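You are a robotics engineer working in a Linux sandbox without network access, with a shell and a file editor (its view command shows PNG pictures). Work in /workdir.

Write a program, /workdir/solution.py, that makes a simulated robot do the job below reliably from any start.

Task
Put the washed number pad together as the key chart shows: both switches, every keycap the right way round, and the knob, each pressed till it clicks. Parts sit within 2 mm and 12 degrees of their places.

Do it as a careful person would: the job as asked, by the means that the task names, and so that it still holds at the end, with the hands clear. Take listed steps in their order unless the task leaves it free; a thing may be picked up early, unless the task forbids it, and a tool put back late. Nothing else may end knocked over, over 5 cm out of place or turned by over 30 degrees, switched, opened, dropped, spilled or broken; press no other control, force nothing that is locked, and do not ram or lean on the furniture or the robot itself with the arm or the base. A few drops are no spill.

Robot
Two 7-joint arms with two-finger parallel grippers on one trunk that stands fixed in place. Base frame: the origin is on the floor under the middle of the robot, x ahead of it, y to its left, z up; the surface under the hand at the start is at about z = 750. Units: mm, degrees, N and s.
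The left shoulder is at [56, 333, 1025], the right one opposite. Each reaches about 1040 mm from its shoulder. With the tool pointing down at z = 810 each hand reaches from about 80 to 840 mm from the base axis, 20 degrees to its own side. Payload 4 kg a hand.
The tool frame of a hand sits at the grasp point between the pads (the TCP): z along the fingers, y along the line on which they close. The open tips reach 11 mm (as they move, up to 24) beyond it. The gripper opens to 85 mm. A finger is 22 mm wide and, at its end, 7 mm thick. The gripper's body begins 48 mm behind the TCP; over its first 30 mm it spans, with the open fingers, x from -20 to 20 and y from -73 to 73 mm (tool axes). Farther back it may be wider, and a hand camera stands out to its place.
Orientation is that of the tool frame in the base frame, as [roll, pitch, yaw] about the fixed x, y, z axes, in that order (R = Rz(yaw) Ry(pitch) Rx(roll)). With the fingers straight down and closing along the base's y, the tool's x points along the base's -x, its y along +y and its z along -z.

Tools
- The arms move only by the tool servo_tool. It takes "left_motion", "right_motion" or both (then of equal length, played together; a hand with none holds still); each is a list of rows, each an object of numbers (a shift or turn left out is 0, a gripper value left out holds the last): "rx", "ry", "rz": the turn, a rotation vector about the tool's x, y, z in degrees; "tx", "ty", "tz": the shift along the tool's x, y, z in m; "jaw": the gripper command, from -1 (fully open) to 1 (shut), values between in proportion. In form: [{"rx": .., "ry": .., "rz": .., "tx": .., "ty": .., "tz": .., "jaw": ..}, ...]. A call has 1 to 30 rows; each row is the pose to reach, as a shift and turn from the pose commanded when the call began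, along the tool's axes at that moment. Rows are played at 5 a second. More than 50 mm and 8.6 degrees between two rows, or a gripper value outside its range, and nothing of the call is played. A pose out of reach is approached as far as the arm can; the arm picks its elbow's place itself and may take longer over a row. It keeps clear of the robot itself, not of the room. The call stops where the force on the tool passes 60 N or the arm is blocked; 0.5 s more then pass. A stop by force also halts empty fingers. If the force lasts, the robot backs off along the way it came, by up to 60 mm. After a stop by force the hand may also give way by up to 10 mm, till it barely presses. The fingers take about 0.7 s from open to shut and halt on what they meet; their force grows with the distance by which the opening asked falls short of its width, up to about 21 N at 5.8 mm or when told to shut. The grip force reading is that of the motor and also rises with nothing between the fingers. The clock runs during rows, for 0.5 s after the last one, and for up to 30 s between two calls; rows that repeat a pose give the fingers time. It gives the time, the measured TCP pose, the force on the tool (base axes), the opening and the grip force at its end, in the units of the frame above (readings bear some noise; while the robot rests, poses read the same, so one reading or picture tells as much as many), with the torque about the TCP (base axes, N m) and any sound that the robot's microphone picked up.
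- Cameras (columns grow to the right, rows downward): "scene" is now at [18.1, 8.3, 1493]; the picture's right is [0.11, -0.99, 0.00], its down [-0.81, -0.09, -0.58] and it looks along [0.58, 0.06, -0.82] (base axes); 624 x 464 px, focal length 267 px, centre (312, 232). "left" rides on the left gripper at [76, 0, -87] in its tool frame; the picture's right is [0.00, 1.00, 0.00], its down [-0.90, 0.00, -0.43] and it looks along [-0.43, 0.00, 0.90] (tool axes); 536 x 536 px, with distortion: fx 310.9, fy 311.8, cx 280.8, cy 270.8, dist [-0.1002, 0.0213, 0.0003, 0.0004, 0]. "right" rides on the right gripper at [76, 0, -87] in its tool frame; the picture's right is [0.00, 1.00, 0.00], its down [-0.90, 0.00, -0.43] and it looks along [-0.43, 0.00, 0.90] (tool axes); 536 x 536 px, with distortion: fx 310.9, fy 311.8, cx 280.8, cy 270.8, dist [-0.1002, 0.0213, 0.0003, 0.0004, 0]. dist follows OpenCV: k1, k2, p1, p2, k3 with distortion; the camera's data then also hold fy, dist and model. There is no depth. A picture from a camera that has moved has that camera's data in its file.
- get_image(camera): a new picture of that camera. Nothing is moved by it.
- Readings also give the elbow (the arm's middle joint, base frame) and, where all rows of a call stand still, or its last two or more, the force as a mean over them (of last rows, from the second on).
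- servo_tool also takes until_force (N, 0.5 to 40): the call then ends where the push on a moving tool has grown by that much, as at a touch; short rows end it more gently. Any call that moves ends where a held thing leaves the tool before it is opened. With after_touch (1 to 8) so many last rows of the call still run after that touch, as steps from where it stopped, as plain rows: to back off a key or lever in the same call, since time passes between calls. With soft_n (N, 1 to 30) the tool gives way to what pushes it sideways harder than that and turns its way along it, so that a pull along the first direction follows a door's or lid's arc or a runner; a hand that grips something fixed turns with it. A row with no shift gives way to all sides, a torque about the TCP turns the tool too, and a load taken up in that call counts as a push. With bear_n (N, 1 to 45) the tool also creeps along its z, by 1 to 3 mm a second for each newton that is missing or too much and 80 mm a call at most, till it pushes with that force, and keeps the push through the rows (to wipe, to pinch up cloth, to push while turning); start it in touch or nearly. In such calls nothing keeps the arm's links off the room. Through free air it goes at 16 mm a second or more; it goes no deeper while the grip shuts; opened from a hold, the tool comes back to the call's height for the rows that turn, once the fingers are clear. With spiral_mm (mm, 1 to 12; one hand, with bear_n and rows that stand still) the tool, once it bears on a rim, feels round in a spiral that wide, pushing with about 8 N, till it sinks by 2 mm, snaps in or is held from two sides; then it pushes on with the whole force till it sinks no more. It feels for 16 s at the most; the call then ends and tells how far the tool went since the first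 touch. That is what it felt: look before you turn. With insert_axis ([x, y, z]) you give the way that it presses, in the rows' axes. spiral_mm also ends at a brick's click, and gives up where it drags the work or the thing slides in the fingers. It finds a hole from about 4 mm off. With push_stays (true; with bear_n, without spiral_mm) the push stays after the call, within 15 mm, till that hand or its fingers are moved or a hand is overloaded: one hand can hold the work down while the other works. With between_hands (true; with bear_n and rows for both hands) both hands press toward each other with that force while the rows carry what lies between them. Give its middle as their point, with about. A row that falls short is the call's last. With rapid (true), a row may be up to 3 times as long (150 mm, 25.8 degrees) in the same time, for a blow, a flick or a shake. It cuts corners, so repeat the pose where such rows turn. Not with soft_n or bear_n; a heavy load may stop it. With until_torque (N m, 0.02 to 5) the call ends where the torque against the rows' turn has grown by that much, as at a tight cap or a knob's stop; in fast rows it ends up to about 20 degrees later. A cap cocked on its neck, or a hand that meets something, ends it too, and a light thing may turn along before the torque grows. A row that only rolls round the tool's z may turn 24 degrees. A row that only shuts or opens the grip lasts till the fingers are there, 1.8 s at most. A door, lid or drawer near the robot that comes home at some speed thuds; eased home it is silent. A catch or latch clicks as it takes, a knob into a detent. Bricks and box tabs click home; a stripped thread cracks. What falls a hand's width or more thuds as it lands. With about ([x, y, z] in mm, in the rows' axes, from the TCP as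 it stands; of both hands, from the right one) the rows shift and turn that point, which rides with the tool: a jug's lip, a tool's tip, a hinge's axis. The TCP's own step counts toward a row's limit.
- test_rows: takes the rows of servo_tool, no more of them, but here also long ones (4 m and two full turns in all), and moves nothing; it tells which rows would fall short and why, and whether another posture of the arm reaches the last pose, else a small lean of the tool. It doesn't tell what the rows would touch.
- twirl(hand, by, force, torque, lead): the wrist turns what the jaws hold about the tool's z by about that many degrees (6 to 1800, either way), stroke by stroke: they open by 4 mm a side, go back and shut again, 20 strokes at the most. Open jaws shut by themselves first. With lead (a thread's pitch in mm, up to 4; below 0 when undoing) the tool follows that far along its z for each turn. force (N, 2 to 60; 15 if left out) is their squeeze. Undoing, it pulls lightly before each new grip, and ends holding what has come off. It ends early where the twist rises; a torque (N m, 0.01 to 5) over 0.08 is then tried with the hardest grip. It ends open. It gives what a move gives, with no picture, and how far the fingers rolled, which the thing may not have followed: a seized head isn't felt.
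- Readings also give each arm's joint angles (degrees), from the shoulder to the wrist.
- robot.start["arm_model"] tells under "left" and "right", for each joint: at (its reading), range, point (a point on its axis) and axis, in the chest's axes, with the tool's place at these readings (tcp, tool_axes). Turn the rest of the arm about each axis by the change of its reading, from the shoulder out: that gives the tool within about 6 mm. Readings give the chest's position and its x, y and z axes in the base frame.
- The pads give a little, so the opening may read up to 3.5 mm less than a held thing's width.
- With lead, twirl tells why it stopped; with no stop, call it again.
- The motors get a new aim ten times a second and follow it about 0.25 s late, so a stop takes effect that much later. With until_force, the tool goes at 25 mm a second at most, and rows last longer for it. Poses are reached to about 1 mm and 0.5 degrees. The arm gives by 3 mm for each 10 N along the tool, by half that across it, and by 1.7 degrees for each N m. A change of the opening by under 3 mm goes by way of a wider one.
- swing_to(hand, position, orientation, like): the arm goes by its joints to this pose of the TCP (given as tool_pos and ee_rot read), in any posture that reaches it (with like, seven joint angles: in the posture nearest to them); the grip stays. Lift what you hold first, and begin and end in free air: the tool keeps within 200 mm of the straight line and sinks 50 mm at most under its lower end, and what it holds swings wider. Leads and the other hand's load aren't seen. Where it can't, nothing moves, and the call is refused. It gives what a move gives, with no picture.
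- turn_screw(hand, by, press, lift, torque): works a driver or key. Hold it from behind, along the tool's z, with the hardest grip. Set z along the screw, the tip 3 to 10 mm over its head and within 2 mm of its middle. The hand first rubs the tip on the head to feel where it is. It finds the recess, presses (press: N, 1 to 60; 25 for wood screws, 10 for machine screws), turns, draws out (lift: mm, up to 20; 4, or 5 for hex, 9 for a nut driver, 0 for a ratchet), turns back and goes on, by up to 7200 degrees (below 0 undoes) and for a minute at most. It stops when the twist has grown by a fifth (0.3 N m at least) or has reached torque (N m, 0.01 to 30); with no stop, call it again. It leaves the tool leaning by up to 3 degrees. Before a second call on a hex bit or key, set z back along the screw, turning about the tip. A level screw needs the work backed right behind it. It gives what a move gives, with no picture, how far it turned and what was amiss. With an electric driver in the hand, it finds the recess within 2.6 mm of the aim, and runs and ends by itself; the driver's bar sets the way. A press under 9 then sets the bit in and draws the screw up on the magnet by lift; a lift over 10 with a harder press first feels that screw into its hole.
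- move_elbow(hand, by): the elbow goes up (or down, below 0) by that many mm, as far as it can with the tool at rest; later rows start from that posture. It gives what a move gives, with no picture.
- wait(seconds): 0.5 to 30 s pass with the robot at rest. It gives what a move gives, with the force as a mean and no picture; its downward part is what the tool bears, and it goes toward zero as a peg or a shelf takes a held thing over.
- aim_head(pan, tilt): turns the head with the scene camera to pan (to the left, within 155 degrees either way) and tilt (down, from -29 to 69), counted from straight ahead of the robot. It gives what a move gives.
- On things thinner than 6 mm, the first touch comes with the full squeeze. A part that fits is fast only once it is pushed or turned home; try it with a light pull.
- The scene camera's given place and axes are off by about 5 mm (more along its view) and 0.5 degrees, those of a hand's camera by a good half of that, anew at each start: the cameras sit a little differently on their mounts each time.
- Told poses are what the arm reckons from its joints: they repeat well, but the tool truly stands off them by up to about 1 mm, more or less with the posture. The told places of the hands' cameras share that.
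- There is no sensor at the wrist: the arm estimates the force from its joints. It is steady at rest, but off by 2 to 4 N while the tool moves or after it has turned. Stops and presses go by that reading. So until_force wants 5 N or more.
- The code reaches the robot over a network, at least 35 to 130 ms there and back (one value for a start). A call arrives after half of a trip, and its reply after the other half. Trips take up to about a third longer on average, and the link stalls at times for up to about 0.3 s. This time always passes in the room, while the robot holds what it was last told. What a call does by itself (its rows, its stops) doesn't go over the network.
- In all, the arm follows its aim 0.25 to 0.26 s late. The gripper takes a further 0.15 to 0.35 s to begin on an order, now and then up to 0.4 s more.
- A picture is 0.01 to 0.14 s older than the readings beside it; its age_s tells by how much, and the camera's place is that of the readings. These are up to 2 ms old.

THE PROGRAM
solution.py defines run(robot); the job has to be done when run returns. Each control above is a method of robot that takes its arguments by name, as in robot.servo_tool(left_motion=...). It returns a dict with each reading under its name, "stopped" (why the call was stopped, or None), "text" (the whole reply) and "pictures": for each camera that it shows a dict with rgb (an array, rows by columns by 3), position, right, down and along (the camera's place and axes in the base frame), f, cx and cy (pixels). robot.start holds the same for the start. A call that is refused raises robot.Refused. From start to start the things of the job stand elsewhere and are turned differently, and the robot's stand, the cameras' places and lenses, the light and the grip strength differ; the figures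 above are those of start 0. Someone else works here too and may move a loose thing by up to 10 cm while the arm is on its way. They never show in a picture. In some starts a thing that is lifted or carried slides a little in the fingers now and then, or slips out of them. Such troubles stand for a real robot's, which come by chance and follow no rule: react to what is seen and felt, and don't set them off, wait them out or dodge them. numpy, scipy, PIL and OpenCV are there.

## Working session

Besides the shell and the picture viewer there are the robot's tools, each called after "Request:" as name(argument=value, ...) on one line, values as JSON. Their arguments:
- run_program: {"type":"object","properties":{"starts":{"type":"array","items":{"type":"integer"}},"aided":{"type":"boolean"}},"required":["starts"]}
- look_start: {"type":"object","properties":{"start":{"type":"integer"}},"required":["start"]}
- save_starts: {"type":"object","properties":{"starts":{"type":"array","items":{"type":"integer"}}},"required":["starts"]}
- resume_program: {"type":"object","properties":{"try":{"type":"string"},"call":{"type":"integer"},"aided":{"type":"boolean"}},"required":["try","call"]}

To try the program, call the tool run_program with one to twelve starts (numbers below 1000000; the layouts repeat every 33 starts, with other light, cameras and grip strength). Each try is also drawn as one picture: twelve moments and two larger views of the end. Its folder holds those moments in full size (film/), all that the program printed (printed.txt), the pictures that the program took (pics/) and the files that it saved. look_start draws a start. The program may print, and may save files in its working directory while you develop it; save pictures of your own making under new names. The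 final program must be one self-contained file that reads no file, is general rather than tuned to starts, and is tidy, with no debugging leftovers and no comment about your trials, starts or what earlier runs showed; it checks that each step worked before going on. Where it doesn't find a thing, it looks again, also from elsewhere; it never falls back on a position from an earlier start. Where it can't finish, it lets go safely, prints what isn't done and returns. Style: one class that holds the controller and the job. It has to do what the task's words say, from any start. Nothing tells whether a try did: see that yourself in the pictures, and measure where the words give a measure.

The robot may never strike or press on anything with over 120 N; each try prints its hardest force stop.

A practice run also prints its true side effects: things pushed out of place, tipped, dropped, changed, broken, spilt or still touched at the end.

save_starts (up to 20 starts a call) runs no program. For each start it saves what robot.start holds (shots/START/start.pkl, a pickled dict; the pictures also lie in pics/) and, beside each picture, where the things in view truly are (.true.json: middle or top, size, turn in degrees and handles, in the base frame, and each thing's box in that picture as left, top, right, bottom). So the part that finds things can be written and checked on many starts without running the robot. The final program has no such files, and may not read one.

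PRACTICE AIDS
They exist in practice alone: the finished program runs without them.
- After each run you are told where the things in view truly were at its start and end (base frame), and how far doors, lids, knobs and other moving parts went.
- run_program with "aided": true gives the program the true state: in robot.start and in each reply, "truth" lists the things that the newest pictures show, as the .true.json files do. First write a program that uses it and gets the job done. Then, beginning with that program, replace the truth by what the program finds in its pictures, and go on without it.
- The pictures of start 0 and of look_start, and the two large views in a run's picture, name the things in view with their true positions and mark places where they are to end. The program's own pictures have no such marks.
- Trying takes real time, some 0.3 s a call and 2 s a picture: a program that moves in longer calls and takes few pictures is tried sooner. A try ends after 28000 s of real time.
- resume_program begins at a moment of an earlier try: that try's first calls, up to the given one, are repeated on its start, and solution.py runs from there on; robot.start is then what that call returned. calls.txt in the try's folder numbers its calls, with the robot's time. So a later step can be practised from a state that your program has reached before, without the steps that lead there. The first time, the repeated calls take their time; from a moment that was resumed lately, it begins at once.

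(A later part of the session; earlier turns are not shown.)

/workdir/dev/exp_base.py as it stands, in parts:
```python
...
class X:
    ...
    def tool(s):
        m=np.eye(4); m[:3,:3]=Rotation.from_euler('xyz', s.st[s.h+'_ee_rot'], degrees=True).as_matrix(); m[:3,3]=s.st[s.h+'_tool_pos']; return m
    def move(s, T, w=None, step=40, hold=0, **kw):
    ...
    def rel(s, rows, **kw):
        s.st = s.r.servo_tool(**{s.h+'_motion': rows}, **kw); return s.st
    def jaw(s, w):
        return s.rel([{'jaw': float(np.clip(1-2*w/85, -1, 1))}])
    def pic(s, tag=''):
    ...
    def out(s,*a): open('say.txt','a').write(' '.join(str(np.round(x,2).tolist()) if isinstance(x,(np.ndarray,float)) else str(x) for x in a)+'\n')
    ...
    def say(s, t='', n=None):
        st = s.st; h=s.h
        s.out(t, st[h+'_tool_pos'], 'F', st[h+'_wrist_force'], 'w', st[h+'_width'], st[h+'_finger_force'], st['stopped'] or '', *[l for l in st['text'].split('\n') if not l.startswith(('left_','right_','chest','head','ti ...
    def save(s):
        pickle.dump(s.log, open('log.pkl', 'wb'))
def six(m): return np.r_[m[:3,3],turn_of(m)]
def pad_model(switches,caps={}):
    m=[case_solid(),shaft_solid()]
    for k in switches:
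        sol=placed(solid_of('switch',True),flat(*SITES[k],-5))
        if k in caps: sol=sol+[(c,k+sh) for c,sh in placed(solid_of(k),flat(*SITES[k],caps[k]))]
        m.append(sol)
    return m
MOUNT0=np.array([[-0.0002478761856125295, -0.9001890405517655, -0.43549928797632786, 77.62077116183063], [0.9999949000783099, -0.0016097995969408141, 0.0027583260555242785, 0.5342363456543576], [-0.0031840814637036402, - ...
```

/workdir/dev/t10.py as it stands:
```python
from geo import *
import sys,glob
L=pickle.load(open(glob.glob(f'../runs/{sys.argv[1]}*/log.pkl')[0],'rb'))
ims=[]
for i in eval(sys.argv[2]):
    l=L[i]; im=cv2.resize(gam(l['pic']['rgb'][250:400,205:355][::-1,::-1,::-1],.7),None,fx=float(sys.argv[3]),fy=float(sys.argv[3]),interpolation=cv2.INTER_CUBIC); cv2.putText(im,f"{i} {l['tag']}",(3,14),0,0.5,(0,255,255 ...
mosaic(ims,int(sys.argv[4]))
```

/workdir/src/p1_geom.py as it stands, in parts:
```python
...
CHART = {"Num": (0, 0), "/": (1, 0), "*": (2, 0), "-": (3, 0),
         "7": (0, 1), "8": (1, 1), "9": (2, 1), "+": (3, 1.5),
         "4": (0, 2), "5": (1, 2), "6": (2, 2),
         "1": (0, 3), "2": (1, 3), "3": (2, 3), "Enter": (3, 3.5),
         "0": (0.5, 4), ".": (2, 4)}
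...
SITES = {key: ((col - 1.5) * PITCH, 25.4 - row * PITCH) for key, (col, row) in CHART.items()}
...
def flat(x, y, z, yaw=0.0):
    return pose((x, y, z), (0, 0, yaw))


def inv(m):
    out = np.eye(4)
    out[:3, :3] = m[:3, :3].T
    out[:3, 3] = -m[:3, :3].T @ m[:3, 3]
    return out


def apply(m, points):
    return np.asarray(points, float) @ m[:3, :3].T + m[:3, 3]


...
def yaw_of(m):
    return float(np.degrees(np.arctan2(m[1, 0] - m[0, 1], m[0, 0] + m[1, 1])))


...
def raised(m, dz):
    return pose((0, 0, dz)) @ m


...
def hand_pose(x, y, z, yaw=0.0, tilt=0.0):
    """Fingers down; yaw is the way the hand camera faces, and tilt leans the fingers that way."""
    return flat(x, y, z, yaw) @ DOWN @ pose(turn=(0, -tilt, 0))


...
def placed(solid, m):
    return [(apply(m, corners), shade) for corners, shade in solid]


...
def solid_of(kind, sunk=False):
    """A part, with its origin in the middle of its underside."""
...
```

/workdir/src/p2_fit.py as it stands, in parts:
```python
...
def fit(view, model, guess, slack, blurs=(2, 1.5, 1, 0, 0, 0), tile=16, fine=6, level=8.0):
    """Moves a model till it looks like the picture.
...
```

View /workdir/start0/pics/000_scene.png

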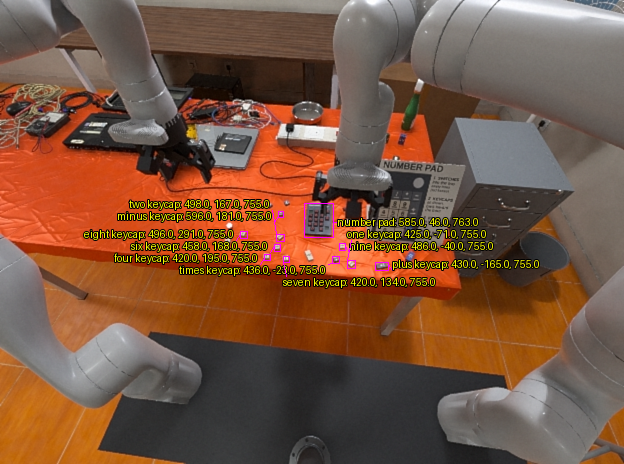

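```bash
cd /workdir && cat runs/009_start0/say.txt | cut -c1-220 | tail -70; python3 -c "
import pickle
s=pickle.load(open('shots/0/start.pkl','rb'))
print(s.keys()); print(s['arm_model']); print(s['text'])
"
```

```text
[-0.2  0.4 -2.6] [611.6, 76.0, 793.3] F [-4.0, 3.8, 10.7] w 13.3 21.0  [([642.0, -42.0, 758.0], -72.0, 0), ([610.0, 76.0, 771.0], -87.0, 2)]
[-0.2  0.4 -2.6] [611.6, 76.0, 793.3] F [-4.8, 4.8, 13.8] w 13.3 20.7  [([642.0, -42.0, 758.0], -72.0, 0), ([610.0, 76.0, 771.0], -87.0, 2)]
[-0.2  0.2 -2.8] [611.3, 76.1, 793.1] F [-6.1, 5.7, 17.1] w 13.3 20.6  [([642.0, -42.0, 758.0], -72.0, 0), ([610.0, 76.0, 771.0], -87.0, 2)]
[-0.2  0.2 -2.9] [611.3, 76.1, 793.0] F [-5.5, 5.8, 19.7] w 13.3 21.7  [([642.0, -42.0, 758.0], -72.0, 0), ([610.0, 76.0, 771.0], -87.0, 2)]
[-0.4  0.3 -3.6] [611.3, 76.4, 792.3] F [-7.4, 6.3, 22.2] w 13.3 21.1  [([642.0, -42.0, 758.0], -72.0, 0), ([610.0, 76.0, 770.0], -87.0, 2)]
[-0.4  0.3 -3.9] [611.3, 76.4, 792.0] F [-7.7, 7.7, 25.1] w 13.3 21.2  heard: snap [([642.0, -42.0, 758.0], -72.0, 0), ([610.0, 76.0, 769.0], -87.0, 2)]
open [612.5, 78.1, 791.5] F [0.4, 2.9, 1.6] w 21.1 0.2  [([642.0, -42.0, 758.0], -72.0, 0), ([611.0, 73.0, 769.0], -87.0, 2)]
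seat [0.52, 0.0, -4.67, -0.0, 0.0, 0.47] 0.66
shut [519.4, 342.3, 778.4] F [-0.2, 1.1, -0.2] w 18.9 20.4  
held [-0.54, -0.23, -0.12, -0.07, 0.9, -0.42] 0.51 18.9
pad [585.93, 44.2, 766.12, 0.0, 0.0, -86.89] 0.63
[ 0.2  0.2 10.1] [639.9, 20.1, 804.3] F [-0.4, -1.0, 2.8] w 18.9 20.8  []
[ 0.4  0.3 10.1] [640.0, 20.0, 804.3] F [-1.3, 0.0, 5.9] w 18.9 20.9  []
[ 0.6  0.6 10. ] [640.4, 19.9, 804.2] F [0.2, -0.8, 8.0] w 18.9 20.6  []
[0.1 0.7 9.8] [640.5, 20.4, 804.0] F [-0.2, -0.1, 10.4] w 18.9 20.8  []
[ 1.5 -0.1  2.1] [639.9, 18.9, 796.3] F [1.2, -1.3, 2.3] w 18.9 20.9  []
[ 1.5 -0.   1.9] [639.9, 19.0, 796.1] F [1.1, -1.6, 4.8] w 18.9 20.5  []
[ 1.5 -0.   1.8] [639.9, 19.0, 796.0] F [0.0, -1.3, 7.7] w 18.9 20.2  []
[ 1.7 -0.2  1.6] [639.8, 18.8, 795.8] F [-0.9, -1.0, 10.0] w 18.9 20.5  []
[ 1.8 -0.3  1.2] [639.7, 18.7, 795.4] F [-1.3, -0.8, 11.8] w 18.9 21.1  []
[ 1.9 -0.9  0.1] [639.1, 18.5, 794.3] F [-2.0, 0.3, 15.3] w 18.5 20.9  heard: snap []
open [639.0, 18.5, 794.1] F [-0.4, 1.3, 0.7] w 21.5 0.1  []
seat [0.46, 0.47, 0.59, -0.0, 0.0, 1.45] 0.35
shut [596.0, 182.0, 775.3] F [1.0, 0.1, -0.7] w 17.8 20.5  
held [-0.53, 1.48, -0.06, 0.86, -1.54, 1.74] 0.2 17.8
pad [586.1, 42.37, 765.93, 0.0, 0.0, -87.04] 0.19
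minus 16 0 [0.0, -0.2, 15.2, -0.4, -0.3, -0.3] 17.8 -> [0.1, -1.0, 11.1] (-88.0, 0)
minus 16 0.7 [0.5, 0.0, 15.6, -0.1, -0.0, -0.0] 16.3 -> [0.1, -1.0, 11.1] (-86.0, 0)
minus 16 1.2 [1.4, -0.1, 15.8, -0.1, 0.0, -0.0] 16.3 -> [0.1, -1.0, 11.1] (-87.0, 0)
minus 16 1.7 [1.6, -0.5, 16.1, 0.2, 0.1, -0.1] 16.3 -> [0.1, -1.0, 11.1] (-87.0, 0)
minus 16 2.2 [1.7, -0.3, 15.2, 0.0, 0.0, 0.0] 16.3 -> [0.1, -1.0, 11.1] (-87.0, 0)
minus 16 2.8 [3.1, -0.3, 16.0, -0.0, -0.0, -0.0] 16.3 -> [7.3, 2.7, 11.1] (-88.0, 44)
press [613.1, 52.3, 806.4] F [-3.5, 6.0, 30.6] w 0.0 15.5  [([616.0, 45.0, 776.0], -89.0, 43)]
up [608.9, 53.4, 811.2] F [-0.8, 1.1, 1.2] w 0.0 15.4  [([615.0, 46.0, 777.0], -88.0, 45)]
shut [420.3, 195.4, 775.2] F [-1.5, -0.4, 1.1] w 17.8 20.5  
held [-0.26, 1.08, 0.33, 7.56, -3.4, 1.12] 0.5 17.8
pad [586.22, 41.98, 765.92, 0.0, 0.0, -87.35] 0.19
four 16 0 [-0.4, 1.1, 15.1, 0.0, 0.0, -0.0] 17.8 -> [-0.1, -1.2, 13.1] (-56.0, 2)
four 16 0.7 [0.5, 0.4, 16.2, 0.1, 0.0, -0.1] 22.6 -> [-0.1, -1.2, 13.1] (-141.0, 2)
four 16 1.2 [-0.2, 1.7, 16.8, 0.0, 0.0, 0.0] 22.6 -> [-8.8, 5.2, 11.1] (-178.0, 32)
press [576.0, 63.9, 806.4] F [0.6, -3.6, 27.6] w 0.0 15.1  [([578.0, 76.0, 778.0], -150.0, 49)]
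up [568.9, 76.0, 812.7] F [-0.4, 1.3, 0.2] w 0.0 14.9  [([565.0, 109.0, 758.0], 159.0, 98)]
shut [420.2, 133.5, 776.3] F [-0.9, 0.3, 0.7] w 17.0 20.8  
held [-0.67, 1.48, 0.48, 11.69, -0.73, 0.35] 0.61 17.0
pad [586.02, 41.82, 765.77, 0.0, 0.0, -87.02] 0.34
seven 13 0 [-0.3, 0.8, 12.7, 0.3, -0.0, 0.0] 17.0 -> [-0.4, -0.8, 11.2] (-87.0, 0)
seven 13 0.7 [-0.6, -0.6, 12.9, 0.0, 0.0, 0.0] 16.3 -> [-0.4, -0.8, 11.2] (-87.0, 0)
seven 13 1.2 [-0.6, -0.1, 12.9, 0.0, -0.0, -0.5] 16.3 -> [-0.4, -0.8, 11.2] (-88.0, 0)
seven 13 1.7 [-1.1, 0.9, 12.8, 0.0, -0.5, 0.0] 15.9 -> [-0.4, -0.8, 11.2] (-83.0, 0)
seven 13 2.2 [-2.3, 0.5, 12.7, 0.0, 0.0, 0.0] 16.3 -> [-7.3, 0.5, 11.2] (-87.0, 45)
press [575.2, 28.2, 803.8] F [-3.0, 0.0, 23.9] w 0.0 15.7  [([575.0, 40.0, 776.0], -87.0, 31)]
up [573.1, 34.5, 814.4] F [-2.8, 0.3, 1.5] w 0.0 16.0  [([574.0, 39.0, 777.0], -87.0, 45)]
shut [648.2, 169.4, 775.8] F [-1.6, -0.8, 1.2] w 17.8 20.7  
held [-0.6, 1.01, 0.13, 2.55, -1.61, 1.52] 0.15 17.8
pad [586.59, 42.23, 765.26, 0.0, 0.0, -86.76] 0.52
divide 10 0 [-0.5, 0.9, 9.6, -0.1, 0.1, -0.1] 17.8 -> [-0.2, -1.4, 11.7] (-86.0, 0)
divide 10 0.7 [-0.0, -0.9, 9.5, 0.0, 0.0, 0.0] 16.3 -> [-0.2, -1.4, 11.7] (-87.0, 0)
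divide 10 1.2 [-1.0, -0.4, 10.9, 0.0, 0.1, -0.1] 16.3 -> [-0.2, -1.4, 12.7] (-90.0, 3)
divide 10 1.7 [-1.9, -0.1, 10.4, 0.0, 0.0, 0.0] 16.3 -> [-0.2, -1.4, 12.7] (-88.0, 1)
divide 10 2.2 [-1.7, -1.5, 10.4, -0.3, 0.3, 0.1] 16.3 -> [-0.2, -1.4, 11.7] (-86.0, 0)
divide 10 2.8 [-1.5, -1.4, 10.0, -0.1, -0.0, -0.0] 16.3 -> [-0.2, -1.4, 11.7] (-83.0, 0)
divide 10 3.5 [-1.8, -1.8, 10.3, -0.1, -0.0, -0.0] 16.3 -> [-0.2, -1.4, 11.7] (-85.0, 0)
press [537.2, 28.0, 805.0] F [-7.6, 4.9, 33.1] w 0.0 10.8  [([536.0, 29.0, 776.0], -90.0, 5)]
up [536.2, 31.6, 812.2] F [1.1, -0.3, 0.7] w 0.0 17.3  [([535.0, 30.0, 777.0], -90.0, 0)]
shut [458.5, 168.6, 775.4] F [-0.9, 0.3, 0.5] w 17.8 21.0  
held [-0.33, 0.9, 0.26, 6.78, -1.72, 1.71] 0.57 17.8
pad [586.5, 41.65, 765.61, 0.0, 0.0, -87.24] 0.42
six 16 0 [0.5, 0.1, 16.1, -0.3, -0.0, 0.1] 17.8 -> [2.1, -1.9, 13.4] (-158.0, 21)
press [535.6, 57.3, 805.0] F [-5.0, 5.4, 31.8] w 0.0 11.5  [([534.0, 57.0, 776.0], 180.0, 5)]
up [534.2, 59.6, 812.3] F [-0.1, 0.0, -0.1] w 0.0 17.2  [([534.0, 58.0, 777.0], -180.0, 0)]
dict_keys(['stopped', 'text', 'time_s', 'left_tool_pos', 'left_ee_rot', 'left_wrist_force', 'left_wrist_torque', 'left_width', 'left_finger_force', 'left_joint angles', 'left_elbow', 'right_tool_pos', 'right_ee_rot', 'right_wrist_force', 'right_wrist_torque', 'right_width', 'right_finger_force', 'right_joint angles', 'right_elbow', 'chest position', 'chest axes', 'head pan, tilt', 'pictures', 'arm_model'])
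{'left': {'at': [-54.93, 36.25, -94.72, 90.93, 36.37, 91.99, 140.48], 'range': [[-175.0, 175.0], [-126.0, 126.0], [-175.0, 175.0], [2.0, 145.0], [-175.0, 175.0], [-117.0, 117.0], [-175.0, 175.0]], 'point': [[60.0, 330.0, -128.4], [55.6, 333.1, 0.0], [121.9, 438.6, 169.7], [190.0, 536.5, 343.1], [347.5, 400.3, 354.2], [429.1, 332.9, 358.0], [429.6, 333.2, 190.6]], 'axis': [[0.0, 0.0, -1.0], [-0.8184, 0.5746, 0.0], [0.3398, 0.4839, 0.8064], [0.5292, 0.6105, -0.5893], [0.7719, -0.6348, 0.0356], [0.6351, 0.7724, 0.004], [0.0033, 0.0025, -1.0]], 'slides': [False, False, False, False, False, False, False], 'tcp': [430.0, 333.6, 48.5], 'tool_axes': [[-1.0, -0.0017, -0.0033], [-0.0017, 1.0, 0.0025], [0.0033, 0.0025, -1.0]]}, 'right': {'at': [40.1, 17.7, -5.07, 81.36, 1.61, 81.02, 134.9], 'range': [[-175.0, 175.0], [-126.0, 126.0], [-175.0, 175.0], [2.0, 145.0], [-175.0, 175.0], [-117.0, 117.0], [-175.0, 175.0]], 'point': [[60.0, -330.0, -128.4], [63.5, -334.1, 0.0], [116.5, -297.8, 200.4], [160.9, -252.1, 401.0], [301.6, -101.6, 368.6], [375.2, -27.2, 352.1], [375.2, -27.3, 184.6]], 'axis': [[0.0, 0.0, 1.0], [-0.6441, 0.7649, 0.0], [-0.2325, -0.1958, -0.9527], [-0.7059, 0.7078, 0.0268], [-0.6964, -0.7005, 0.1563], [-0.7093, 0.7049, -0.001], [-0.0005, 0.0009, 1.0]], 'slides': [False, False, False, False, False, False, False], 'tcp': [375.2, -27.4, 42.6], 'tool_axes': [[-1.0, -0.0014, -0.0005], [-0.0014, 1.0, -0.0009], [0.0005, -0.0009, -1.0]]}}
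time_s: 0.0
left_tool_pos: [430.1, 333.4, 1073.4]
left_ee_rot: [179.9, 0.2, -179.9]
left_wrist_force: [0.0, 0.0, 0.0]
left_wrist_torque: [0.0, 0.0, 0.0]
left_width: 85.1
left_finger_force: 0.0
left_joint angles: [-54.9, 36.3, -94.7, 90.9, 36.4, 92.0, 140.5]
left_elbow: [190.0, 535.8, 1368.0]
right_tool_pos: [375.1, -27.3, 1067.5]
right_ee_rot: [180.0, 0.0, -179.9]
right_wrist_force: [0.0, 0.0, 0.0]
right_wrist_torque: [0.0, 0.0, 0.0]
right_width: 85.1
right_finger_force: 0.1
right_joint angles: [40.1, 17.7, -5.1, 81.4, 1.6, 81.0, 134.9]
right_elbow: [161.0, -252.1, 1425.9]
chest position: [0.0, 0.0, 1024.8]
chest axes: [[1.0, -0.0002, 0.0], [0.0002, 1.0, 0.0], [0.0, 0.0, 1.0]]
head pan, tilt: [6.4, 54.6]
```

```bash
cd /workdir && python3 -c "
import json,glob
d={}
for f in glob.glob('shots/0/**/*.true.json',recursive=True):
    j=json.load(open(f))
    for t in (j if isinstance(j,list) else j.get('things',j)): d[t['name']+str(t['centre'])]=t['yaw']
for k in sorted(d): print(k,d[k])
"; cat runs/007_start0/say.txt | cut -c1-160 | head -60
```

```text
divide keycap[647.0, 169.0, 755.0] -57.0
eight keycap[496.0, 291.0, 755.0] 84.0
five keycap[587.0, -58.0, 755.0] -79.0
four keycap[420.0, 195.0, 755.0] -82.0
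lock keycap[629.0, 229.0, 755.0] 150.0
loose key switch[536.0, -85.0, 758.0] -88.0
loose key switch[642.0, -42.0, 758.0] -72.0
minus keycap[596.0, 181.0, 755.0] -80.0
nine keycap[486.0, -40.0, 755.0] -171.0
number pad[585.0, 46.0, 763.0] -87.0
one keycap[425.0, -71.0, 755.0] 49.0
plus keycap[430.0, -165.0, 755.0] 18.0
seven keycap[420.0, 134.0, 755.0] -76.0
six keycap[458.0, 168.0, 755.0] -165.0
times keycap[436.0, -23.0, 755.0] 116.0
two keycap[498.0, 167.0, 755.0] 53.0
w [530.6, 224.8, 767.3] F [-3.5, -0.3, 1.2] w 85.1 0.0  
touch [531.4, 224.9, 761.1] F [0.7, -0.1, 2.2] w 85.1 0.2 stopped in row 7 (left hand): the force on the tool changed by as much as was asked; the commanded pos
 more [531.4, 224.8, 760.9] F [3.3, -0.3, 3.6] w 85.1 0.2  
 more [531.4, 224.8, 760.9] F [1.8, 0.2, 7.8] w 85.5 0.0  
w [530.3, 223.6, 778.0] F [1.0, 0.3, 0.3] w 30.0 0.1  
touch [530.6, 224.0, 773.8] F [-1.2, 0.3, 1.0] w 30.0 0.1 stopped in row 6 (left hand): the force on the tool changed by as much as was asked; the commanded pos
 more [530.6, 224.0, 773.7] F [-0.7, 0.5, 3.0] w 30.0 0.1  
 more [530.8, 224.0, 773.7] F [-2.9, 0.8, 7.6] w 30.3 0.5  
w [529.7, 225.2, 779.2] F [-0.7, -0.3, -0.7] w 15.9 0.1  
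touch [530.3, 225.7, 774.5] F [0.6, 1.6, 1.0] w 15.9 0.0 stopped in row 6 (left hand): the force on the tool changed by as much as was asked; the commanded pose
 more [530.6, 225.6, 774.4] F [-0.7, 2.6, 4.3] w 15.5 0.1  
 more [530.7, 225.6, 774.4] F [-1.8, 1.2, 8.8] w 15.9 0.5  
w [529.4, 224.4, 779.5] F [1.7, 0.9, 1.5] w 0.0 16.7  
touch [529.6, 224.9, 774.1] F [-0.1, -0.5, 0.1] w 0.0 16.9 stopped in row 7 (left hand): the force on the tool changed by as much as was asked; the commanded po
 more [529.8, 224.9, 774.0] F [-1.0, -0.2, 3.3] w 0.0 17.3  
 more [529.8, 224.9, 774.0] F [-2.4, 0.7, 7.8] w 0.0 16.9  
fit [596.15, 181.55, 750.5, 0.0, -0.0, -79.62] 0.06
at [595.6, 181.3, 778.7] F [1.1, -0.7, -1.5] w 34.0 0.0  
shut [595.8, 181.6, 778.8] F [0.9, -0.1, -0.8] w 16.3 20.6  [([596.0, 182.0, 756.0], -79.0, 2)]
up [596.4, 181.4, 819.1] F [1.4, 0.5, -0.4] w 16.3 21.4  [([596.0, 182.0, 796.0], -80.0, 1)]
held [0.34, 1.01, -0.05, 0.94, -2.21, -1.19] 0.33
pad [585.67, 45.35, 766.22, -0.06, 0.12, -87.21] 0.14
rel [0.15, 0.1, 16.69, -0.16, -0.27, -0.19]
rel [0.18, -0.41, 12.19, -0.17, 0.23, -0.2]
[ 0.1 -0.1 11.1] [612.0, 17.0, 805.8] F [1.7, -0.6, -0.7] w 16.3 20.4  [([611.0, 18.0, 783.0], -86.0, 1)]
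[ 0.1 -0.1  9.8] [612.0, 17.0, 804.5] F [2.0, -0.5, -0.6] w 16.3 21.1  [([611.0, 18.0, 781.0], -86.0, 1)]
[0.  0.1 9. ] [612.1, 17.1, 803.7] F [1.8, 0.5, -1.0] w 16.3 21.1  [([612.0, 18.0, 780.0], -86.0, 1)]
[0.1 0.  8. ] [612.1, 17.0, 802.7] F [2.1, 0.6, -0.9] w 16.3 20.7  [([612.0, 18.0, 779.0], -86.0, 1)]
[0.3 0.1 7.5] [612.2, 16.9, 802.2] F [2.4, 0.4, 0.0] w 16.3 20.9  [([612.0, 18.0, 779.0], -86.0, 1)]
[0.3 0.2 7.1] [612.3, 16.9, 801.8] F [2.3, 0.4, 1.3] w 16.3 21.0  [([612.0, 18.0, 779.0], -86.0, 1)]
[0.4 0.4 7. ] [612.5, 16.8, 801.7] F [2.5, 0.5, 2.7] w 16.3 21.1  [([612.0, 18.0, 779.0], -86.0, 1)]
[0.3 0.6 6.9] [612.6, 16.9, 801.6] F [2.6, 0.2, 3.5] w 16.3 20.9  [([612.0, 18.0, 779.0], -86.0, 1)]
[0.4 0.8 6.9] [612.8, 16.8, 801.6] F [1.8, 1.0, 4.9] w 16.3 20.9  [([612.0, 18.0, 779.0], -86.0, 1)]
[0.4 0.7 6.9] [612.6, 16.9, 801.6] F [2.9, 0.6, 6.0] w 16.3 20.9  [([612.0, 18.0, 779.0], -86.0, 1)]
[0.2 0.8 6.8] [612.6, 17.1, 801.5] F [2.3, 0.7, 7.6] w 16.3 20.8  [([612.0, 18.0, 778.0], -86.0, 1)]
[0.2 0.7 6. ] [612.5, 17.0, 800.7] F [0.2, 1.8, 7.8] w 16.3 20.5  heard: snap [([612.0, 18.0, 778.0], -86.0, 1)]
[0.3 0.7 6. ] [612.5, 17.0, 800.7] F [-1.0, 1.1, 8.9] w 16.3 21.5  [([612.0, 18.0, 778.0], -86.0, 1)]
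[0.3 0.7 6. ] [612.5, 17.0, 800.7] F [-1.5, 1.3, 10.7] w 16.3 21.0  [([612.0, 18.0, 778.0], -86.0, 1)]
[0.2 0.6 6. ] [612.4, 17.1, 800.7] F [0.4, 1.3, 12.2] w 16.3 20.1  [([612.0, 18.0, 778.0], -86.0, 1)]
[0.3 0.7 6. ] [612.5, 17.0, 800.7] F [-2.1, 2.2, 13.8] w 16.3 20.1  [([612.0, 18.0, 778.0], -86.0, 1)]
[0.3 0.7 6. ] [612.5, 17.0, 800.7] F [-0.4, 2.2, 15.2] w 16.3 21.4  [([612.0, 18.0, 778.0], -86.0, 1)]
[0.3 0.8 6. ] [612.5, 17.0, 800.7] F [-0.6, 2.4, 16.3] w 16.3 20.8  [([612.0, 18.0, 778.0], -86.0, 1)]
[0.3 0.8 6. ] [612.5, 17.0, 800.7] F [-1.1, 2.9, 18.1] w 16.3 20.8  [([612.0, 18.0, 778.0], -86.0, 1)]
[0.3 0.8 6. ] [612.5, 17.0, 800.7] F [-1.6, 3.2, 19.3] w 16.3 21.1  [([612.0, 18.0, 778.0], -86.0, 1)]
[0.3 0.8 6. ] [612.5, 17.0, 800.7] F [-2.0, 3.2, 20.6] w 16.3 20.8  [([612.0, 18.0, 778.0], -86.0, 1)]
[0.3 0.8 5.9] [612.5, 17.0, 800.6] F [-2.5, 3.6, 22.2] w 16.3 21.0  [([612.0, 18.0, 778.0], -86.0, 1)]
back [612.5, 17.0, 800.7] F [1.2, 0.2, 9.6] w 16.3 21.1  [([612.0, 18.0, 778.0], -86.0, 1)]
open [612.4, 17.1, 800.5] F [0.6, 0.1, -0.9] w 23.7 0.0  [([612.0, 18.0, 778.0], -86.0, 0)]
up [611.7, 15.7, 823.2] F [1.6, 0.7, -1.8] w 23.7 0.0  [([612.0, 18.0, 778.0], -86.0, 0)]
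seat [-0.12, 0.04, 6.35, -0.81, 0.79, 0.91] 0.1
fit [420.24, 195.3, 750.5, 0.0, -0.0, -82.31] 0.06
at [420.5, 194.6, 781.3] F [1.8, 0.2, -1.2] w 34.4 0.0  
shut [420.7, 194.6, 781.5] F [1.3, 0.6, -1.6] w 15.5 20.6  [([420.0, 195.0, 755.0], -82.0, 2)]
up [420.4, 196.1, 821.3] F [1.8, 0.1, -1.8] w 15.5 20.4  [([420.0, 196.0, 795.0], -82.0, 2)]
held [-0.76, 2.3, 0.14, 20.82, 2.45, -0.64] 1.18
pad [585.77, 45.51, 765.93, 0.53, 0.0, -87.24] 0.14
rel [-0.62, 0.83, 17.43, -0.12, -0.2, -0.01]
rel [-0.76, 0.09, 12.23, -0.12, 0.27, 0.01]
[-0.6  0.1 11.2] [580.2, 74.6, 806.5] F [0.0, 0.0, -2.9] w 15.5 20.7  [([571.0, 73.0, 782.0], -85.0, 21)]
[-0.6  0.5 10.5] [580.6, 74.7, 805.8] F [0.9, -0.4, -2.1] w 15.5 21.4  [([571.0, 73.0, 781.0], -85.0, 21)]
```

```bash
cd /workdir && cat > dev/e4.py <<'EOF'
def run(robot):
    x = X(robot,MOUNT0)
    x.h='right'; x.move(hand_pose(330,-450,1080,-30)); x.h='left'
    sw=[k for k in CHART if k not in('Num','Enter')]; caps={}
    PAD=flat(585.7,45.5,766.3,-87.3)
    def pick(key,P,yaw,z):
        x.move(hand_pose(*P[:2,3],825,yaw),w=32,hold=3)
        f=fit(x.pic('hover'),[solid_of(key)],P,(5,5,0,0,0,10*(key!='knob'))); P=f.pose
        G=hand_pose(*P[:2,3],750+z+24.4,yaw)
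        x.move(raised(G,8)); x.move(raised(G,3)); x.move(G)
        x.jaw(0); x.say('shut '+key); held=inv(x.tool())@P; held[1,3]=0
        x.move(raised(G,40)); return held
    def over(key,site,held,z=20):
        nonlocal PAD
        x.move(PAD@flat(*SITES[site],z)@inv(held),step=25); v=x.pic('held')
        f=fit(v,[solid_of(key)],x.tool()@held,(2,2,.2,1,1,1)); x.out('held',six(inv(x.tool()@held)@f.pose),f.misfit,x.st['left_width']); held=inv(x.tool())@f.pose
        m=pad_model(sw,caps); m.append([(c,'skip') for c,_ in placed(solid_of(key),inv(PAD)@f.pose)])
        f=fit(v,m,PAD,(3,3,2,0,0,2),blurs=(3,3,2,2,1.5,1,0,0,0),tile=24,fine=3,level=3); PAD=f.pose; x.out('pad',six(PAD),f.misfit)
        return held,PAD@flat(*SITES[site],0)
    x.move(hand_pose(560,100,850,0))
    for key,site,P,yaw,z,z0,name,F in [('switch','Num',flat(536.3,-85.3,750.4,-88),2,5,1,'loose',35),('knob','knob',flat(519,342.2,750.4,-87),3,4,11,'number',25)]:
        held=pick(key,P,yaw,z); held,S=over(key,site,held)
        for z in (z0+7,z0+3,z0): x.move(raised(S,z)@inv(held))
        x.say(str(x.st['time_s']))
        x.rel([{}]*3,bear_n=F,spiral_mm=3); x.say(str(x.st['time_s'])+str(six(inv(S)@x.tool()@held).round(1)),name)
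        x.jaw(22); x.say('open',name); x.move(raised(S,35)@inv(held)); x.say('up','number')
    sw.append('Num')
    for key,name,P,mode in [('7','seven',flat(420,134,750.4,-76),'rows'),('4','four',flat(420,195,750.4,-82),'bear'),('/','divide',flat(647,169,750.4,-57),'until'),('-','minus',flat(596,181,750.4,-80),'soft'),('8','eight',flat(496,291,750.4,84),'rows'),('2','two',flat(498,167,750.4,53),'spiral')]:
        if key=='8': x.move(hand_pose(520,250,850,90))
        held=pick(key,P,yaw_of(P)+90,3.5)
        if key=='8': x.move(hand_pose(520,200,830,90))
        held,S=over(key,key,held,22)
        for z in (17,13.7): x.move(raised(S,z)@inv(held))
        x.say(str(six(inv(S)@x.tool()@held).round(1)),name)
        x.jaw(22); x.say('open',name)
        x.move(S@hand_pose(0,0,55,90)); x.jaw(0); v=x.pic('loose')
        f=fit(v,[solid_of(key)],raised(S,7),(.2,.2,4,2,2,2)); x.out('loose',six(inv(S)@f.pose),f.misfit)
        x.move(S@hand_pose(0,0,44,90)); x.say(str(x.st['time_s']))
        if mode=='rows':
            for k in range(9): x.rel([dict(tz=.002)]*2); x.say(str(apply(inv(S),x.tool()[:3,3]).round(1)),name)
        else:
            if mode=='bear': x.rel([{}]*5,bear_n=18)
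            if mode=='soft': x.rel([{}]*5,bear_n=18,soft_n=4)
            if mode=='spiral': x.rel([{}]*5,bear_n=18,spiral_mm=1)
            if mode=='until': x.rel([dict(tz=.003*k) for k in range(1,10)],until_force=16)
            x.say(str(x.st['time_s'])+str(apply(inv(S),x.tool()[:3,3]).round(1)),name)
        x.move(S@hand_pose(0,0,65,90)); x.say('up',name); v=x.pic('seat')
        f=fit(v,[solid_of(key)],raised(S,7),(.2,.2,4,2,2,2)); x.out('seat',six(inv(S)@f.pose),f.misfit)
        caps[key]=6
    x.save()
EOF
cat src/p1_geom.py src/p2_fit.py dev/exp_base.py dev/e4.py > solution.py
```

```text
(no output)
```

Request:
run_program(starts=[0], aided=true)

```text
start 0: the program ran to its end; ended at 199 s after 164 calls; force stops 0; side effects: none; picture: runs/010_start0/film.png
truly, at the start (base frame, mm): number pad middle [585.0, 46.0, 763.0], turned -87.0 degrees; loose key switch middle [642.0, -42.0, 758.0], turned -72.0 degrees; loose key switch middle [536.0, -85.0, 758.0], turned -88.0 degrees; lock keycap middle [629.0, 229.0, 755.0], turned 150.0 degrees; divide keycap middle [647.0, 169.0, 755.0], turned -57.0 degrees; times keycap middle [436.0, -23.0, 755.0], turned 116.0 degrees; minus keycap middle [596.0, 181.0, 755.0], turned -80.0 degrees; seven keycap middle [420.0, 134.0, 755.0], turned -76.0 degrees; eight keycap middle [496.0, 291.0, 755.0], turned 84.0 degrees; nine keycap middle [486.0, -40.0, 755.0], turned -171.0 degrees; plus keycap middle [430.0, -165.0, 755.0], turned 18.0 degrees; four keycap middle [420.0, 195.0, 755.0], turned -82.0 degrees; five keycap middle [587.0, -58.0, 755.0], turned -79.0 degrees; six keycap middle [458.0, 168.0, 755.0], turned -165.0 degrees; one keycap middle [425.0, -71.0, 755.0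], turned 49.0 degrees; two keycap middle [498.0, 167.0, 755.0], turned 53.0 degrees
truly, at the end (base frame, mm): number pad middle [586.0, 44.0, 763.0], turned -88.0 degrees; loose key switch middle [642.0, -42.0, 758.0], turned -72.0 degrees; lock keycap middle [629.0, 229.0, 755.0], turned 150.0 degrees; times keycap middle [436.0, -23.0, 755.0], turned 116.0 degrees; minus keycap middle [612.0, 16.0, 778.0], turned -90.0 degrees; seven keycap middle [591.0, 73.0, 778.0], turned -89.0 degrees; nine keycap middle [486.0, -40.0, 755.0], turned -171.0 degrees; plus keycap middle [430.0, -165.0, 755.0], turned 18.0 degrees; four keycap middle [572.0, 72.0, 778.0], turned -88.0 degrees; five keycap middle [587.0, -58.0, 755.0], turned -79.0 degrees; six keycap middle [458.0, 168.0, 755.0], turned -165.0 degrees; one keycap middle [425.0, -71.0, 755.0], turned 49.0 degrees; two keycap middle [554.0, 52.0, 778.0], turned -86.0 degrees; three keycap middle [567.0, 253.0, 755.0], turned -165.0 degrees; enter keycap middle [472.0, -255.0, 755.0], turned 61.0 degrees; zero keycap middle [439.0, 62.0, 755.0], turned 28.0 degrees
```

```bash
cd /workdir && cut -c1-330 runs/010_start0/say.txt
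```

```text
shut switch [536.7, -85.1, 780.3] F [2.1, 0.5, 1.2] w 13.3 21.1  
held [-0.12, 0.04, 0.08, 1.9, 0.18, -0.07] 0.28 13.3
pad [585.92, 45.72, 766.06, 0.0, 0.0, -87.35] 0.11
20.5 [611.2, 75.8, 797.7] F [-0.4, -0.3, 1.0] w 13.3 20.8  
28.2[ 1.   0.3 -4.7  0.6 -3.  -0.9] [611.2, 76.2, 791.1] F [-0.5, -0.2, 1.4] w 13.3 20.9 stopped in row 3 (left hand): it sank and bears again, or is held from two sides; the commanded pose is now the measured one the left tool went since the first touch: [-0.1, 0.4, -2.4] heard: snap stopped in row 3 (left hand): it sank and be
open [611.5, 78.0, 791.7] F [-1.9, 3.8, 1.4] w 21.5 0.0  heard: pop [([642.0, -42.0, 758.0], -72.0, 0), ([610.0, 75.0, 770.0], -88.0, 5)]
up [611.0, 73.8, 830.6] F [0.0, 0.8, 0.9] w 21.8 0.0  [([586.0, 44.0, 763.0], -88.0, 0)]
shut knob [518.8, 342.6, 778.4] F [-1.6, 1.0, 0.6] w 18.9 21.1  
held [-0.56, 0.06, -0.23, -0.56, 0.75, -3.6] 0.55 18.9
pad [586.63, 44.31, 766.25, 0.0, 0.0, -87.7] 0.19
44.9 [638.7, 19.2, 805.4] F [0.0, 1.0, 0.0] w 18.9 21.1  
48.3[-0.4 -0.2 -4.1 -0.7  0.8 -0.3] [639.5, 19.8, 790.4] F [-0.1, 0.3, 1.2] w 18.5 20.6 stopped in row 3 (left hand): it sank and bears again, or is held from two sides; the commanded pose is now the measured one the left tool went since the first touch: [0.3, 0.4, -12.7] heard: snap stopped in row 3 (left hand): it sank and bea
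open [639.4, 19.8, 790.3] F [-0.6, 0.0, 0.8] w 21.5 0.2  [([586.0, 44.0, 763.0], -88.0, 0)]
up [639.7, 20.2, 829.1] F [-0.6, 0.9, -0.1] w 21.5 0.1  [([586.0, 44.0, 763.0], -88.0, 0)]
shut 7 [421.0, 133.6, 778.5] F [-0.4, -1.0, 1.1] w 16.6 21.5  
held [-0.53, 0.21, 0.12, 3.65, -0.54, 1.53] 0.58 16.3
pad [586.62, 44.26, 765.72, 0.0, 0.0, -88.04] 0.13
[ 0.4  0.7 13.5  0.   0.1  0. ] [595.0, 71.8, 807.1] F [-0.7, 1.0, -0.7] w 16.3 20.9  [([592.0, 72.0, 784.0], -88.0, 4)]
open [595.0, 71.9, 807.3] F [-1.0, 1.3, -0.6] w 22.6 0.0  [([591.0, 73.0, 779.0], -89.0, 0)]
loose [0.1, -0.33, 12.91, 12.16, 1.54, 0.2] 1.0
67.9 [591.9, 73.0, 810.1] F [0.4, -0.6, 1.8] w 0.0 17.0  
[ 0.5 -0.4 42.1] [591.6, 72.5, 807.8] F [0.5, 0.9, 2.1] w 0.0 10.5  [([591.0, 73.0, 779.0], -89.0, 0)]
[ 0.2 -0.4 42. ] [591.6, 72.8, 807.7] F [0.6, 0.0, 3.8] w 0.0 11.1  [([591.0, 73.0, 779.0], -89.0, 0)]
[ 0.5 -0.1 41.8] [591.9, 72.5, 807.5] F [-0.8, 1.7, 7.6] w 0.0 11.5  [([591.0, 73.0, 779.0], -89.0, 0)]
[ 0.9  0.3 41.7] [592.3, 72.2, 807.4] F [-0.9, 0.4, 9.2] w 0.0 11.1  [([592.0, 73.0, 778.0], -89.0, 1)]
[ 0.7  0.1 40.8] [592.1, 72.3, 806.5] F [-1.9, 0.8, 11.3] w 0.0 11.0  heard: snap [([591.0, 73.0, 778.0], -89.0, 0)]
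[ 0.8  0.3 40.7] [592.3, 72.3, 806.4] F [-2.5, 1.4, 14.8] w 0.0 11.1  [([591.0, 73.0, 778.0], -89.0, 0)]
[ 1.   0.4 40.6] [592.4, 72.1, 806.3] F [-1.9, 2.2, 17.2] w 0.0 11.1  [([591.0, 73.0, 778.0], -89.0, 0)]
[ 1.2  0.5 40.6] [592.5, 71.9, 806.3] F [-3.1, 2.8, 20.3] w 0.0 11.8  [([591.0, 73.0, 778.0], -89.0, 0)]
[ 1.3  0.9 40.9] [592.9, 71.8, 806.6] F [-5.1, 3.2, 24.0] w 0.0 11.5  [([591.0, 73.0, 778.0], -89.0, 0)]
up [590.6, 74.7, 815.5] F [-0.2, -0.2, 0.8] w 0.0 16.9  [([591.0, 73.0, 778.0], -89.0, 0)]
seat [0.05, -0.17, 7.35, 2.97, 0.4, -0.64] 0.32
shut 4 [420.6, 196.0, 778.3] F [-0.7, 1.3, 0.5] w 16.6 20.9  
held [-0.72, 0.62, 0.02, 0.43, -1.36, 0.66] 0.48 16.6
pad [586.68, 44.03, 766.04, 0.0, 0.0, -88.18] 0.15
[-0.2 -0.5 12.6 -0.2  0.1 -0.2] [572.6, 70.8, 806.5] F [-0.8, 0.6, 0.5] w 16.6 21.2  [([572.0, 72.0, 784.0], -89.0, 2)]
open [572.5, 71.0, 806.4] F [-0.9, 0.0, 0.5] w 21.8 0.1  [([572.0, 73.0, 779.0], -88.0, 0)]
loose [0.05, -0.15, 12.92, 11.44, 0.61, 0.22] 0.79
93.8 [572.3, 72.3, 810.0] F [0.7, 1.6, 0.3] w 0.0 16.9  
95.5[ 0.5 -0.3 40.4] [572.8, 71.7, 806.4] F [-4.7, 3.6, 17.9] w 0.0 11.2  heard: snap [([572.0, 72.0, 778.0], -88.0, 0)]
up [573.0, 72.4, 820.5] F [-0.2, -0.4, 0.3] w 0.0 17.0  [([572.0, 72.0, 778.0], -88.0, 0)]
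seat [0.12, -0.36, 11.78, 11.83, 1.07, 0.32] 0.91
shut / [648.3, 169.5, 778.3] F [-2.1, 1.1, 1.4] w 16.3 20.8  
held [-0.13, 0.1, 0.04, 0.98, 0.97, 0.69] 0.15 16.3
pad [586.67, 44.27, 766.01, 0.0, 0.0, -88.0] 0.12
[-0.3 -0.7 13.7 -0.2  0.1 -0.1] [612.2, 55.3, 807.5] F [-0.7, 0.7, 0.0] w 16.3 20.8  [([610.0, 55.0, 784.0], -88.0, 2)]
open [613.0, 55.4, 807.6] F [-1.0, 0.7, 0.3] w 22.6 0.1  [([611.0, 54.0, 779.0], -88.0, 0)]
loose [0.17, -0.16, 8.58, 3.57, 1.79, 2.03] 0.27
111.4 [611.8, 54.4, 809.7] F [-0.8, 0.2, 2.0] w 0.0 17.0  
113.3[ 0.6  0.7 40.8] [612.4, 54.1, 806.8] F [-0.3, 1.6, -0.1] w 0.0 11.4 stopped in row 6 (left hand): the force on the tool changed by as much as was asked; the commanded pose now lies on the row's line, as far along as the tool got heard: snap stopped in row 6 (left hand): the force on the tool changed by as much as was asked
up [611.2, 55.8, 830.5] F [0.2, -1.4, -2.1] w 0.0 16.1  [([611.0, 55.0, 778.0], -88.0, 0)]
seat [0.02, -0.13, 9.21, 5.08, -0.53, -0.56] 0.17
shut - [596.7, 182.0, 778.5] F [-1.4, -1.4, -0.9] w 16.3 20.6  
held [0.37, -0.31, -0.12, -1.47, -0.39, -0.36] 0.19 16.3
pad [586.59, 44.12, 766.73, 0.0, 0.0, -87.85] 0.13
[ 0.1  0.2 13.8  0.2 -0.2 -0. ] [612.9, 16.7, 808.8] F [0.0, -0.4, -2.6] w 16.3 20.5  [([613.0, 17.0, 786.0], -87.0, 3)]
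open [612.8, 16.6, 808.5] F [0.4, -0.3, -1.6] w 22.6 0.0  [([613.0, 17.0, 779.0], -90.0, 0)]
loose [0.0, -0.37, 11.82, 10.49, -0.22, -2.36] 0.24
129.5 [613.2, 17.1, 811.7] F [0.4, 0.2, -0.9] w 0.0 15.3  
131.1[-0.2  0.8 39.9] [613.8, 16.7, 806.6] F [-4.1, 1.7, 17.3] w 0.0 11.3  heard: snap [([612.0, 16.0, 778.0], -91.0, 0)]
up [611.6, 17.4, 818.4] F [-1.2, -1.2, -3.0] w 0.0 15.2  [([612.0, 16.0, 778.0], -90.0, 0)]
seat [0.28, -0.13, 7.3, 2.7, 4.13, -2.08] 0.44
shut 8 [497.3, 291.4, 777.7] F [-3.0, -2.4, -0.3] w 16.3 20.7  
held [1.13, -0.88, -0.08, -3.34, 1.49, -1.7] 0.66 16.3
pad [586.63, 43.88, 766.11, 0.0, 0.0, -88.03] 0.2
[ 0.1  0.2 14.5 -0.1 -0.2  0.1] [591.1, 55.3, 807.9] F [-1.3, 1.5, 2.1] w 16.3 20.7  [([593.0, 55.0, 785.0], -86.0, 4)]
open [591.3, 54.9, 807.5] F [0.9, -0.9, 1.6] w 22.6 0.0  [([592.0, 54.0, 779.0], -91.0, 0)]
loose [0.11, -0.15, 8.19, 2.36, 2.26, -1.36] 0.31
156.2 [592.5, 53.0, 810.6] F [0.5, 0.0, -0.7] w 0.0 17.4  
[ 0.5 -0.2 41.9] [592.5, 53.1, 808.0] F [0.2, 0.6, -0.3] w 0.0 17.0  [([592.0, 54.0, 779.0], -91.0, 0)]
[ 0.7  0.2 41.7] [592.9, 52.9, 807.8] F [-0.3, 0.4, 0.9] w 0.0 11.0  [([592.0, 54.0, 779.0], -91.0, 0)]
[ 0.8  0.7 41.5] [593.4, 52.8, 807.6] F [-1.5, 0.7, 3.2] w 0.0 11.2  [([592.0, 54.0, 779.0], -91.0, 0)]
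[ 0.9  0.9 41.4] [593.6, 52.8, 807.5] F [-2.2, 0.2, 6.1] w 0.0 11.1  [([592.0, 54.0, 779.0], -91.0, 0)]
[ 0.6  0.6 40.7] [593.3, 53.0, 806.8] F [-0.7, 0.4, 8.4] w 0.0 11.6  heard: snap [([592.0, 54.0, 778.0], -91.0, 0)]
[ 0.7  0.7 40.6] [593.4, 52.9, 806.7] F [-2.8, 1.0, 12.0] w 0.0 11.5  [([592.0, 54.0, 778.0], -91.0, 0)]
[ 0.9  0.8 40.6] [593.5, 52.8, 806.7] F [-3.7, 1.8, 14.3] w 0.0 11.3  [([592.0, 54.0, 778.0], -91.0, 0)]
[ 1.   0.8 40.6] [593.5, 52.7, 806.7] F [-3.0, 3.0, 17.9] w 0.0 11.1  [([592.0, 54.0, 778.0], -91.0, 0)]
[ 1.1  0.9 40.5] [593.6, 52.6, 806.6] F [-4.1, 3.7, 20.5] w 0.0 10.9  [([592.0, 54.0, 778.0], -91.0, 0)]
up [592.5, 54.5, 817.3] F [-0.4, -0.7, -1.9] w 0.0 17.5  [([592.0, 54.0, 778.0], -91.0, 0)]
seat [0.27, -0.19, 7.17, 4.83, 4.2, -1.17] 0.37
shut 2 [499.5, 167.3, 778.1] F [-2.5, -1.6, -0.6] w 16.3 21.8  
held [-0.16, -0.13, 0.09, 1.91, -1.33, -1.14] 0.46 16.3
pad [586.82, 44.08, 766.34, 0.0, 0.0, -88.17] 0.21
[ 0.2  0.4 13.4  0.1  0.2  0.1] [556.3, 51.5, 807.3] F [-0.8, -0.9, -1.6] w 16.3 20.4  [([555.0, 52.0, 784.0], -86.0, 4)]
open [556.3, 51.7, 807.5] F [-1.0, -0.1, -1.9] w 22.6 0.0  [([554.0, 52.0, 779.0], -86.0, 0)]
loose [0.1, -0.52, 13.17, 13.71, 0.62, 2.37] 1.3
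187.1 [555.0, 51.2, 809.8] F [0.6, -0.3, -0.9] w 0.0 15.5  
198.4[ 0.4  1.2 40.6] [556.0, 52.2, 806.9] F [-1.9, -0.2, -0.1] w 0.0 11.3 stopped in row 5 (left hand): it sank and bears again, or is held from two sides; the commanded pose is now the measured one the left tool went since the first touch: [0.5, 0.7, -0.8] heard: snap stopped in row 5 (left hand): it sank and bears again, or i
up [555.2, 52.1, 831.0] F [0.6, -1.0, -2.5] w 0.0 15.7  [([554.0, 52.0, 778.0], -86.0, 0)]
seat [-0.1, -0.02, 5.35, -1.93, 0.26, 1.91] 0.21
```

```bash
cd /workdir/dev && python3 -c "
import pickle
L=pickle.load(open('../runs/010_start0/log.pkl','rb'))
print([(i,l['tag']) for i,l in enumerate(L)])
"; sed -i 's/250:400,205:355/200:400,190:370/' t10.py; python3 t10.py 010 "[5,6,7,9,13,14,21,22]" 2 4
```

```text
[(0, 'hover'), (1, 'held'), (2, 'hover'), (3, 'held'), (4, 'hover'), (5, 'held'), (6, 'loose'), (7, 'seat'), (8, 'hover'), (9, 'held'), (10, 'loose'), (11, 'seat'), (12, 'hover'), (13, 'held'), (14, 'loose'), (15, 'seat'), (16, 'hover'), (17, 'held'), (18, 'loose'), (19, 'seat'), (20, 'hover'), (21, 'held'), (22, 'loose'), (23, 'seat'), (24, 'hover'), (25, 'held'), (26, 'loose'), (27, 'seat')]
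```

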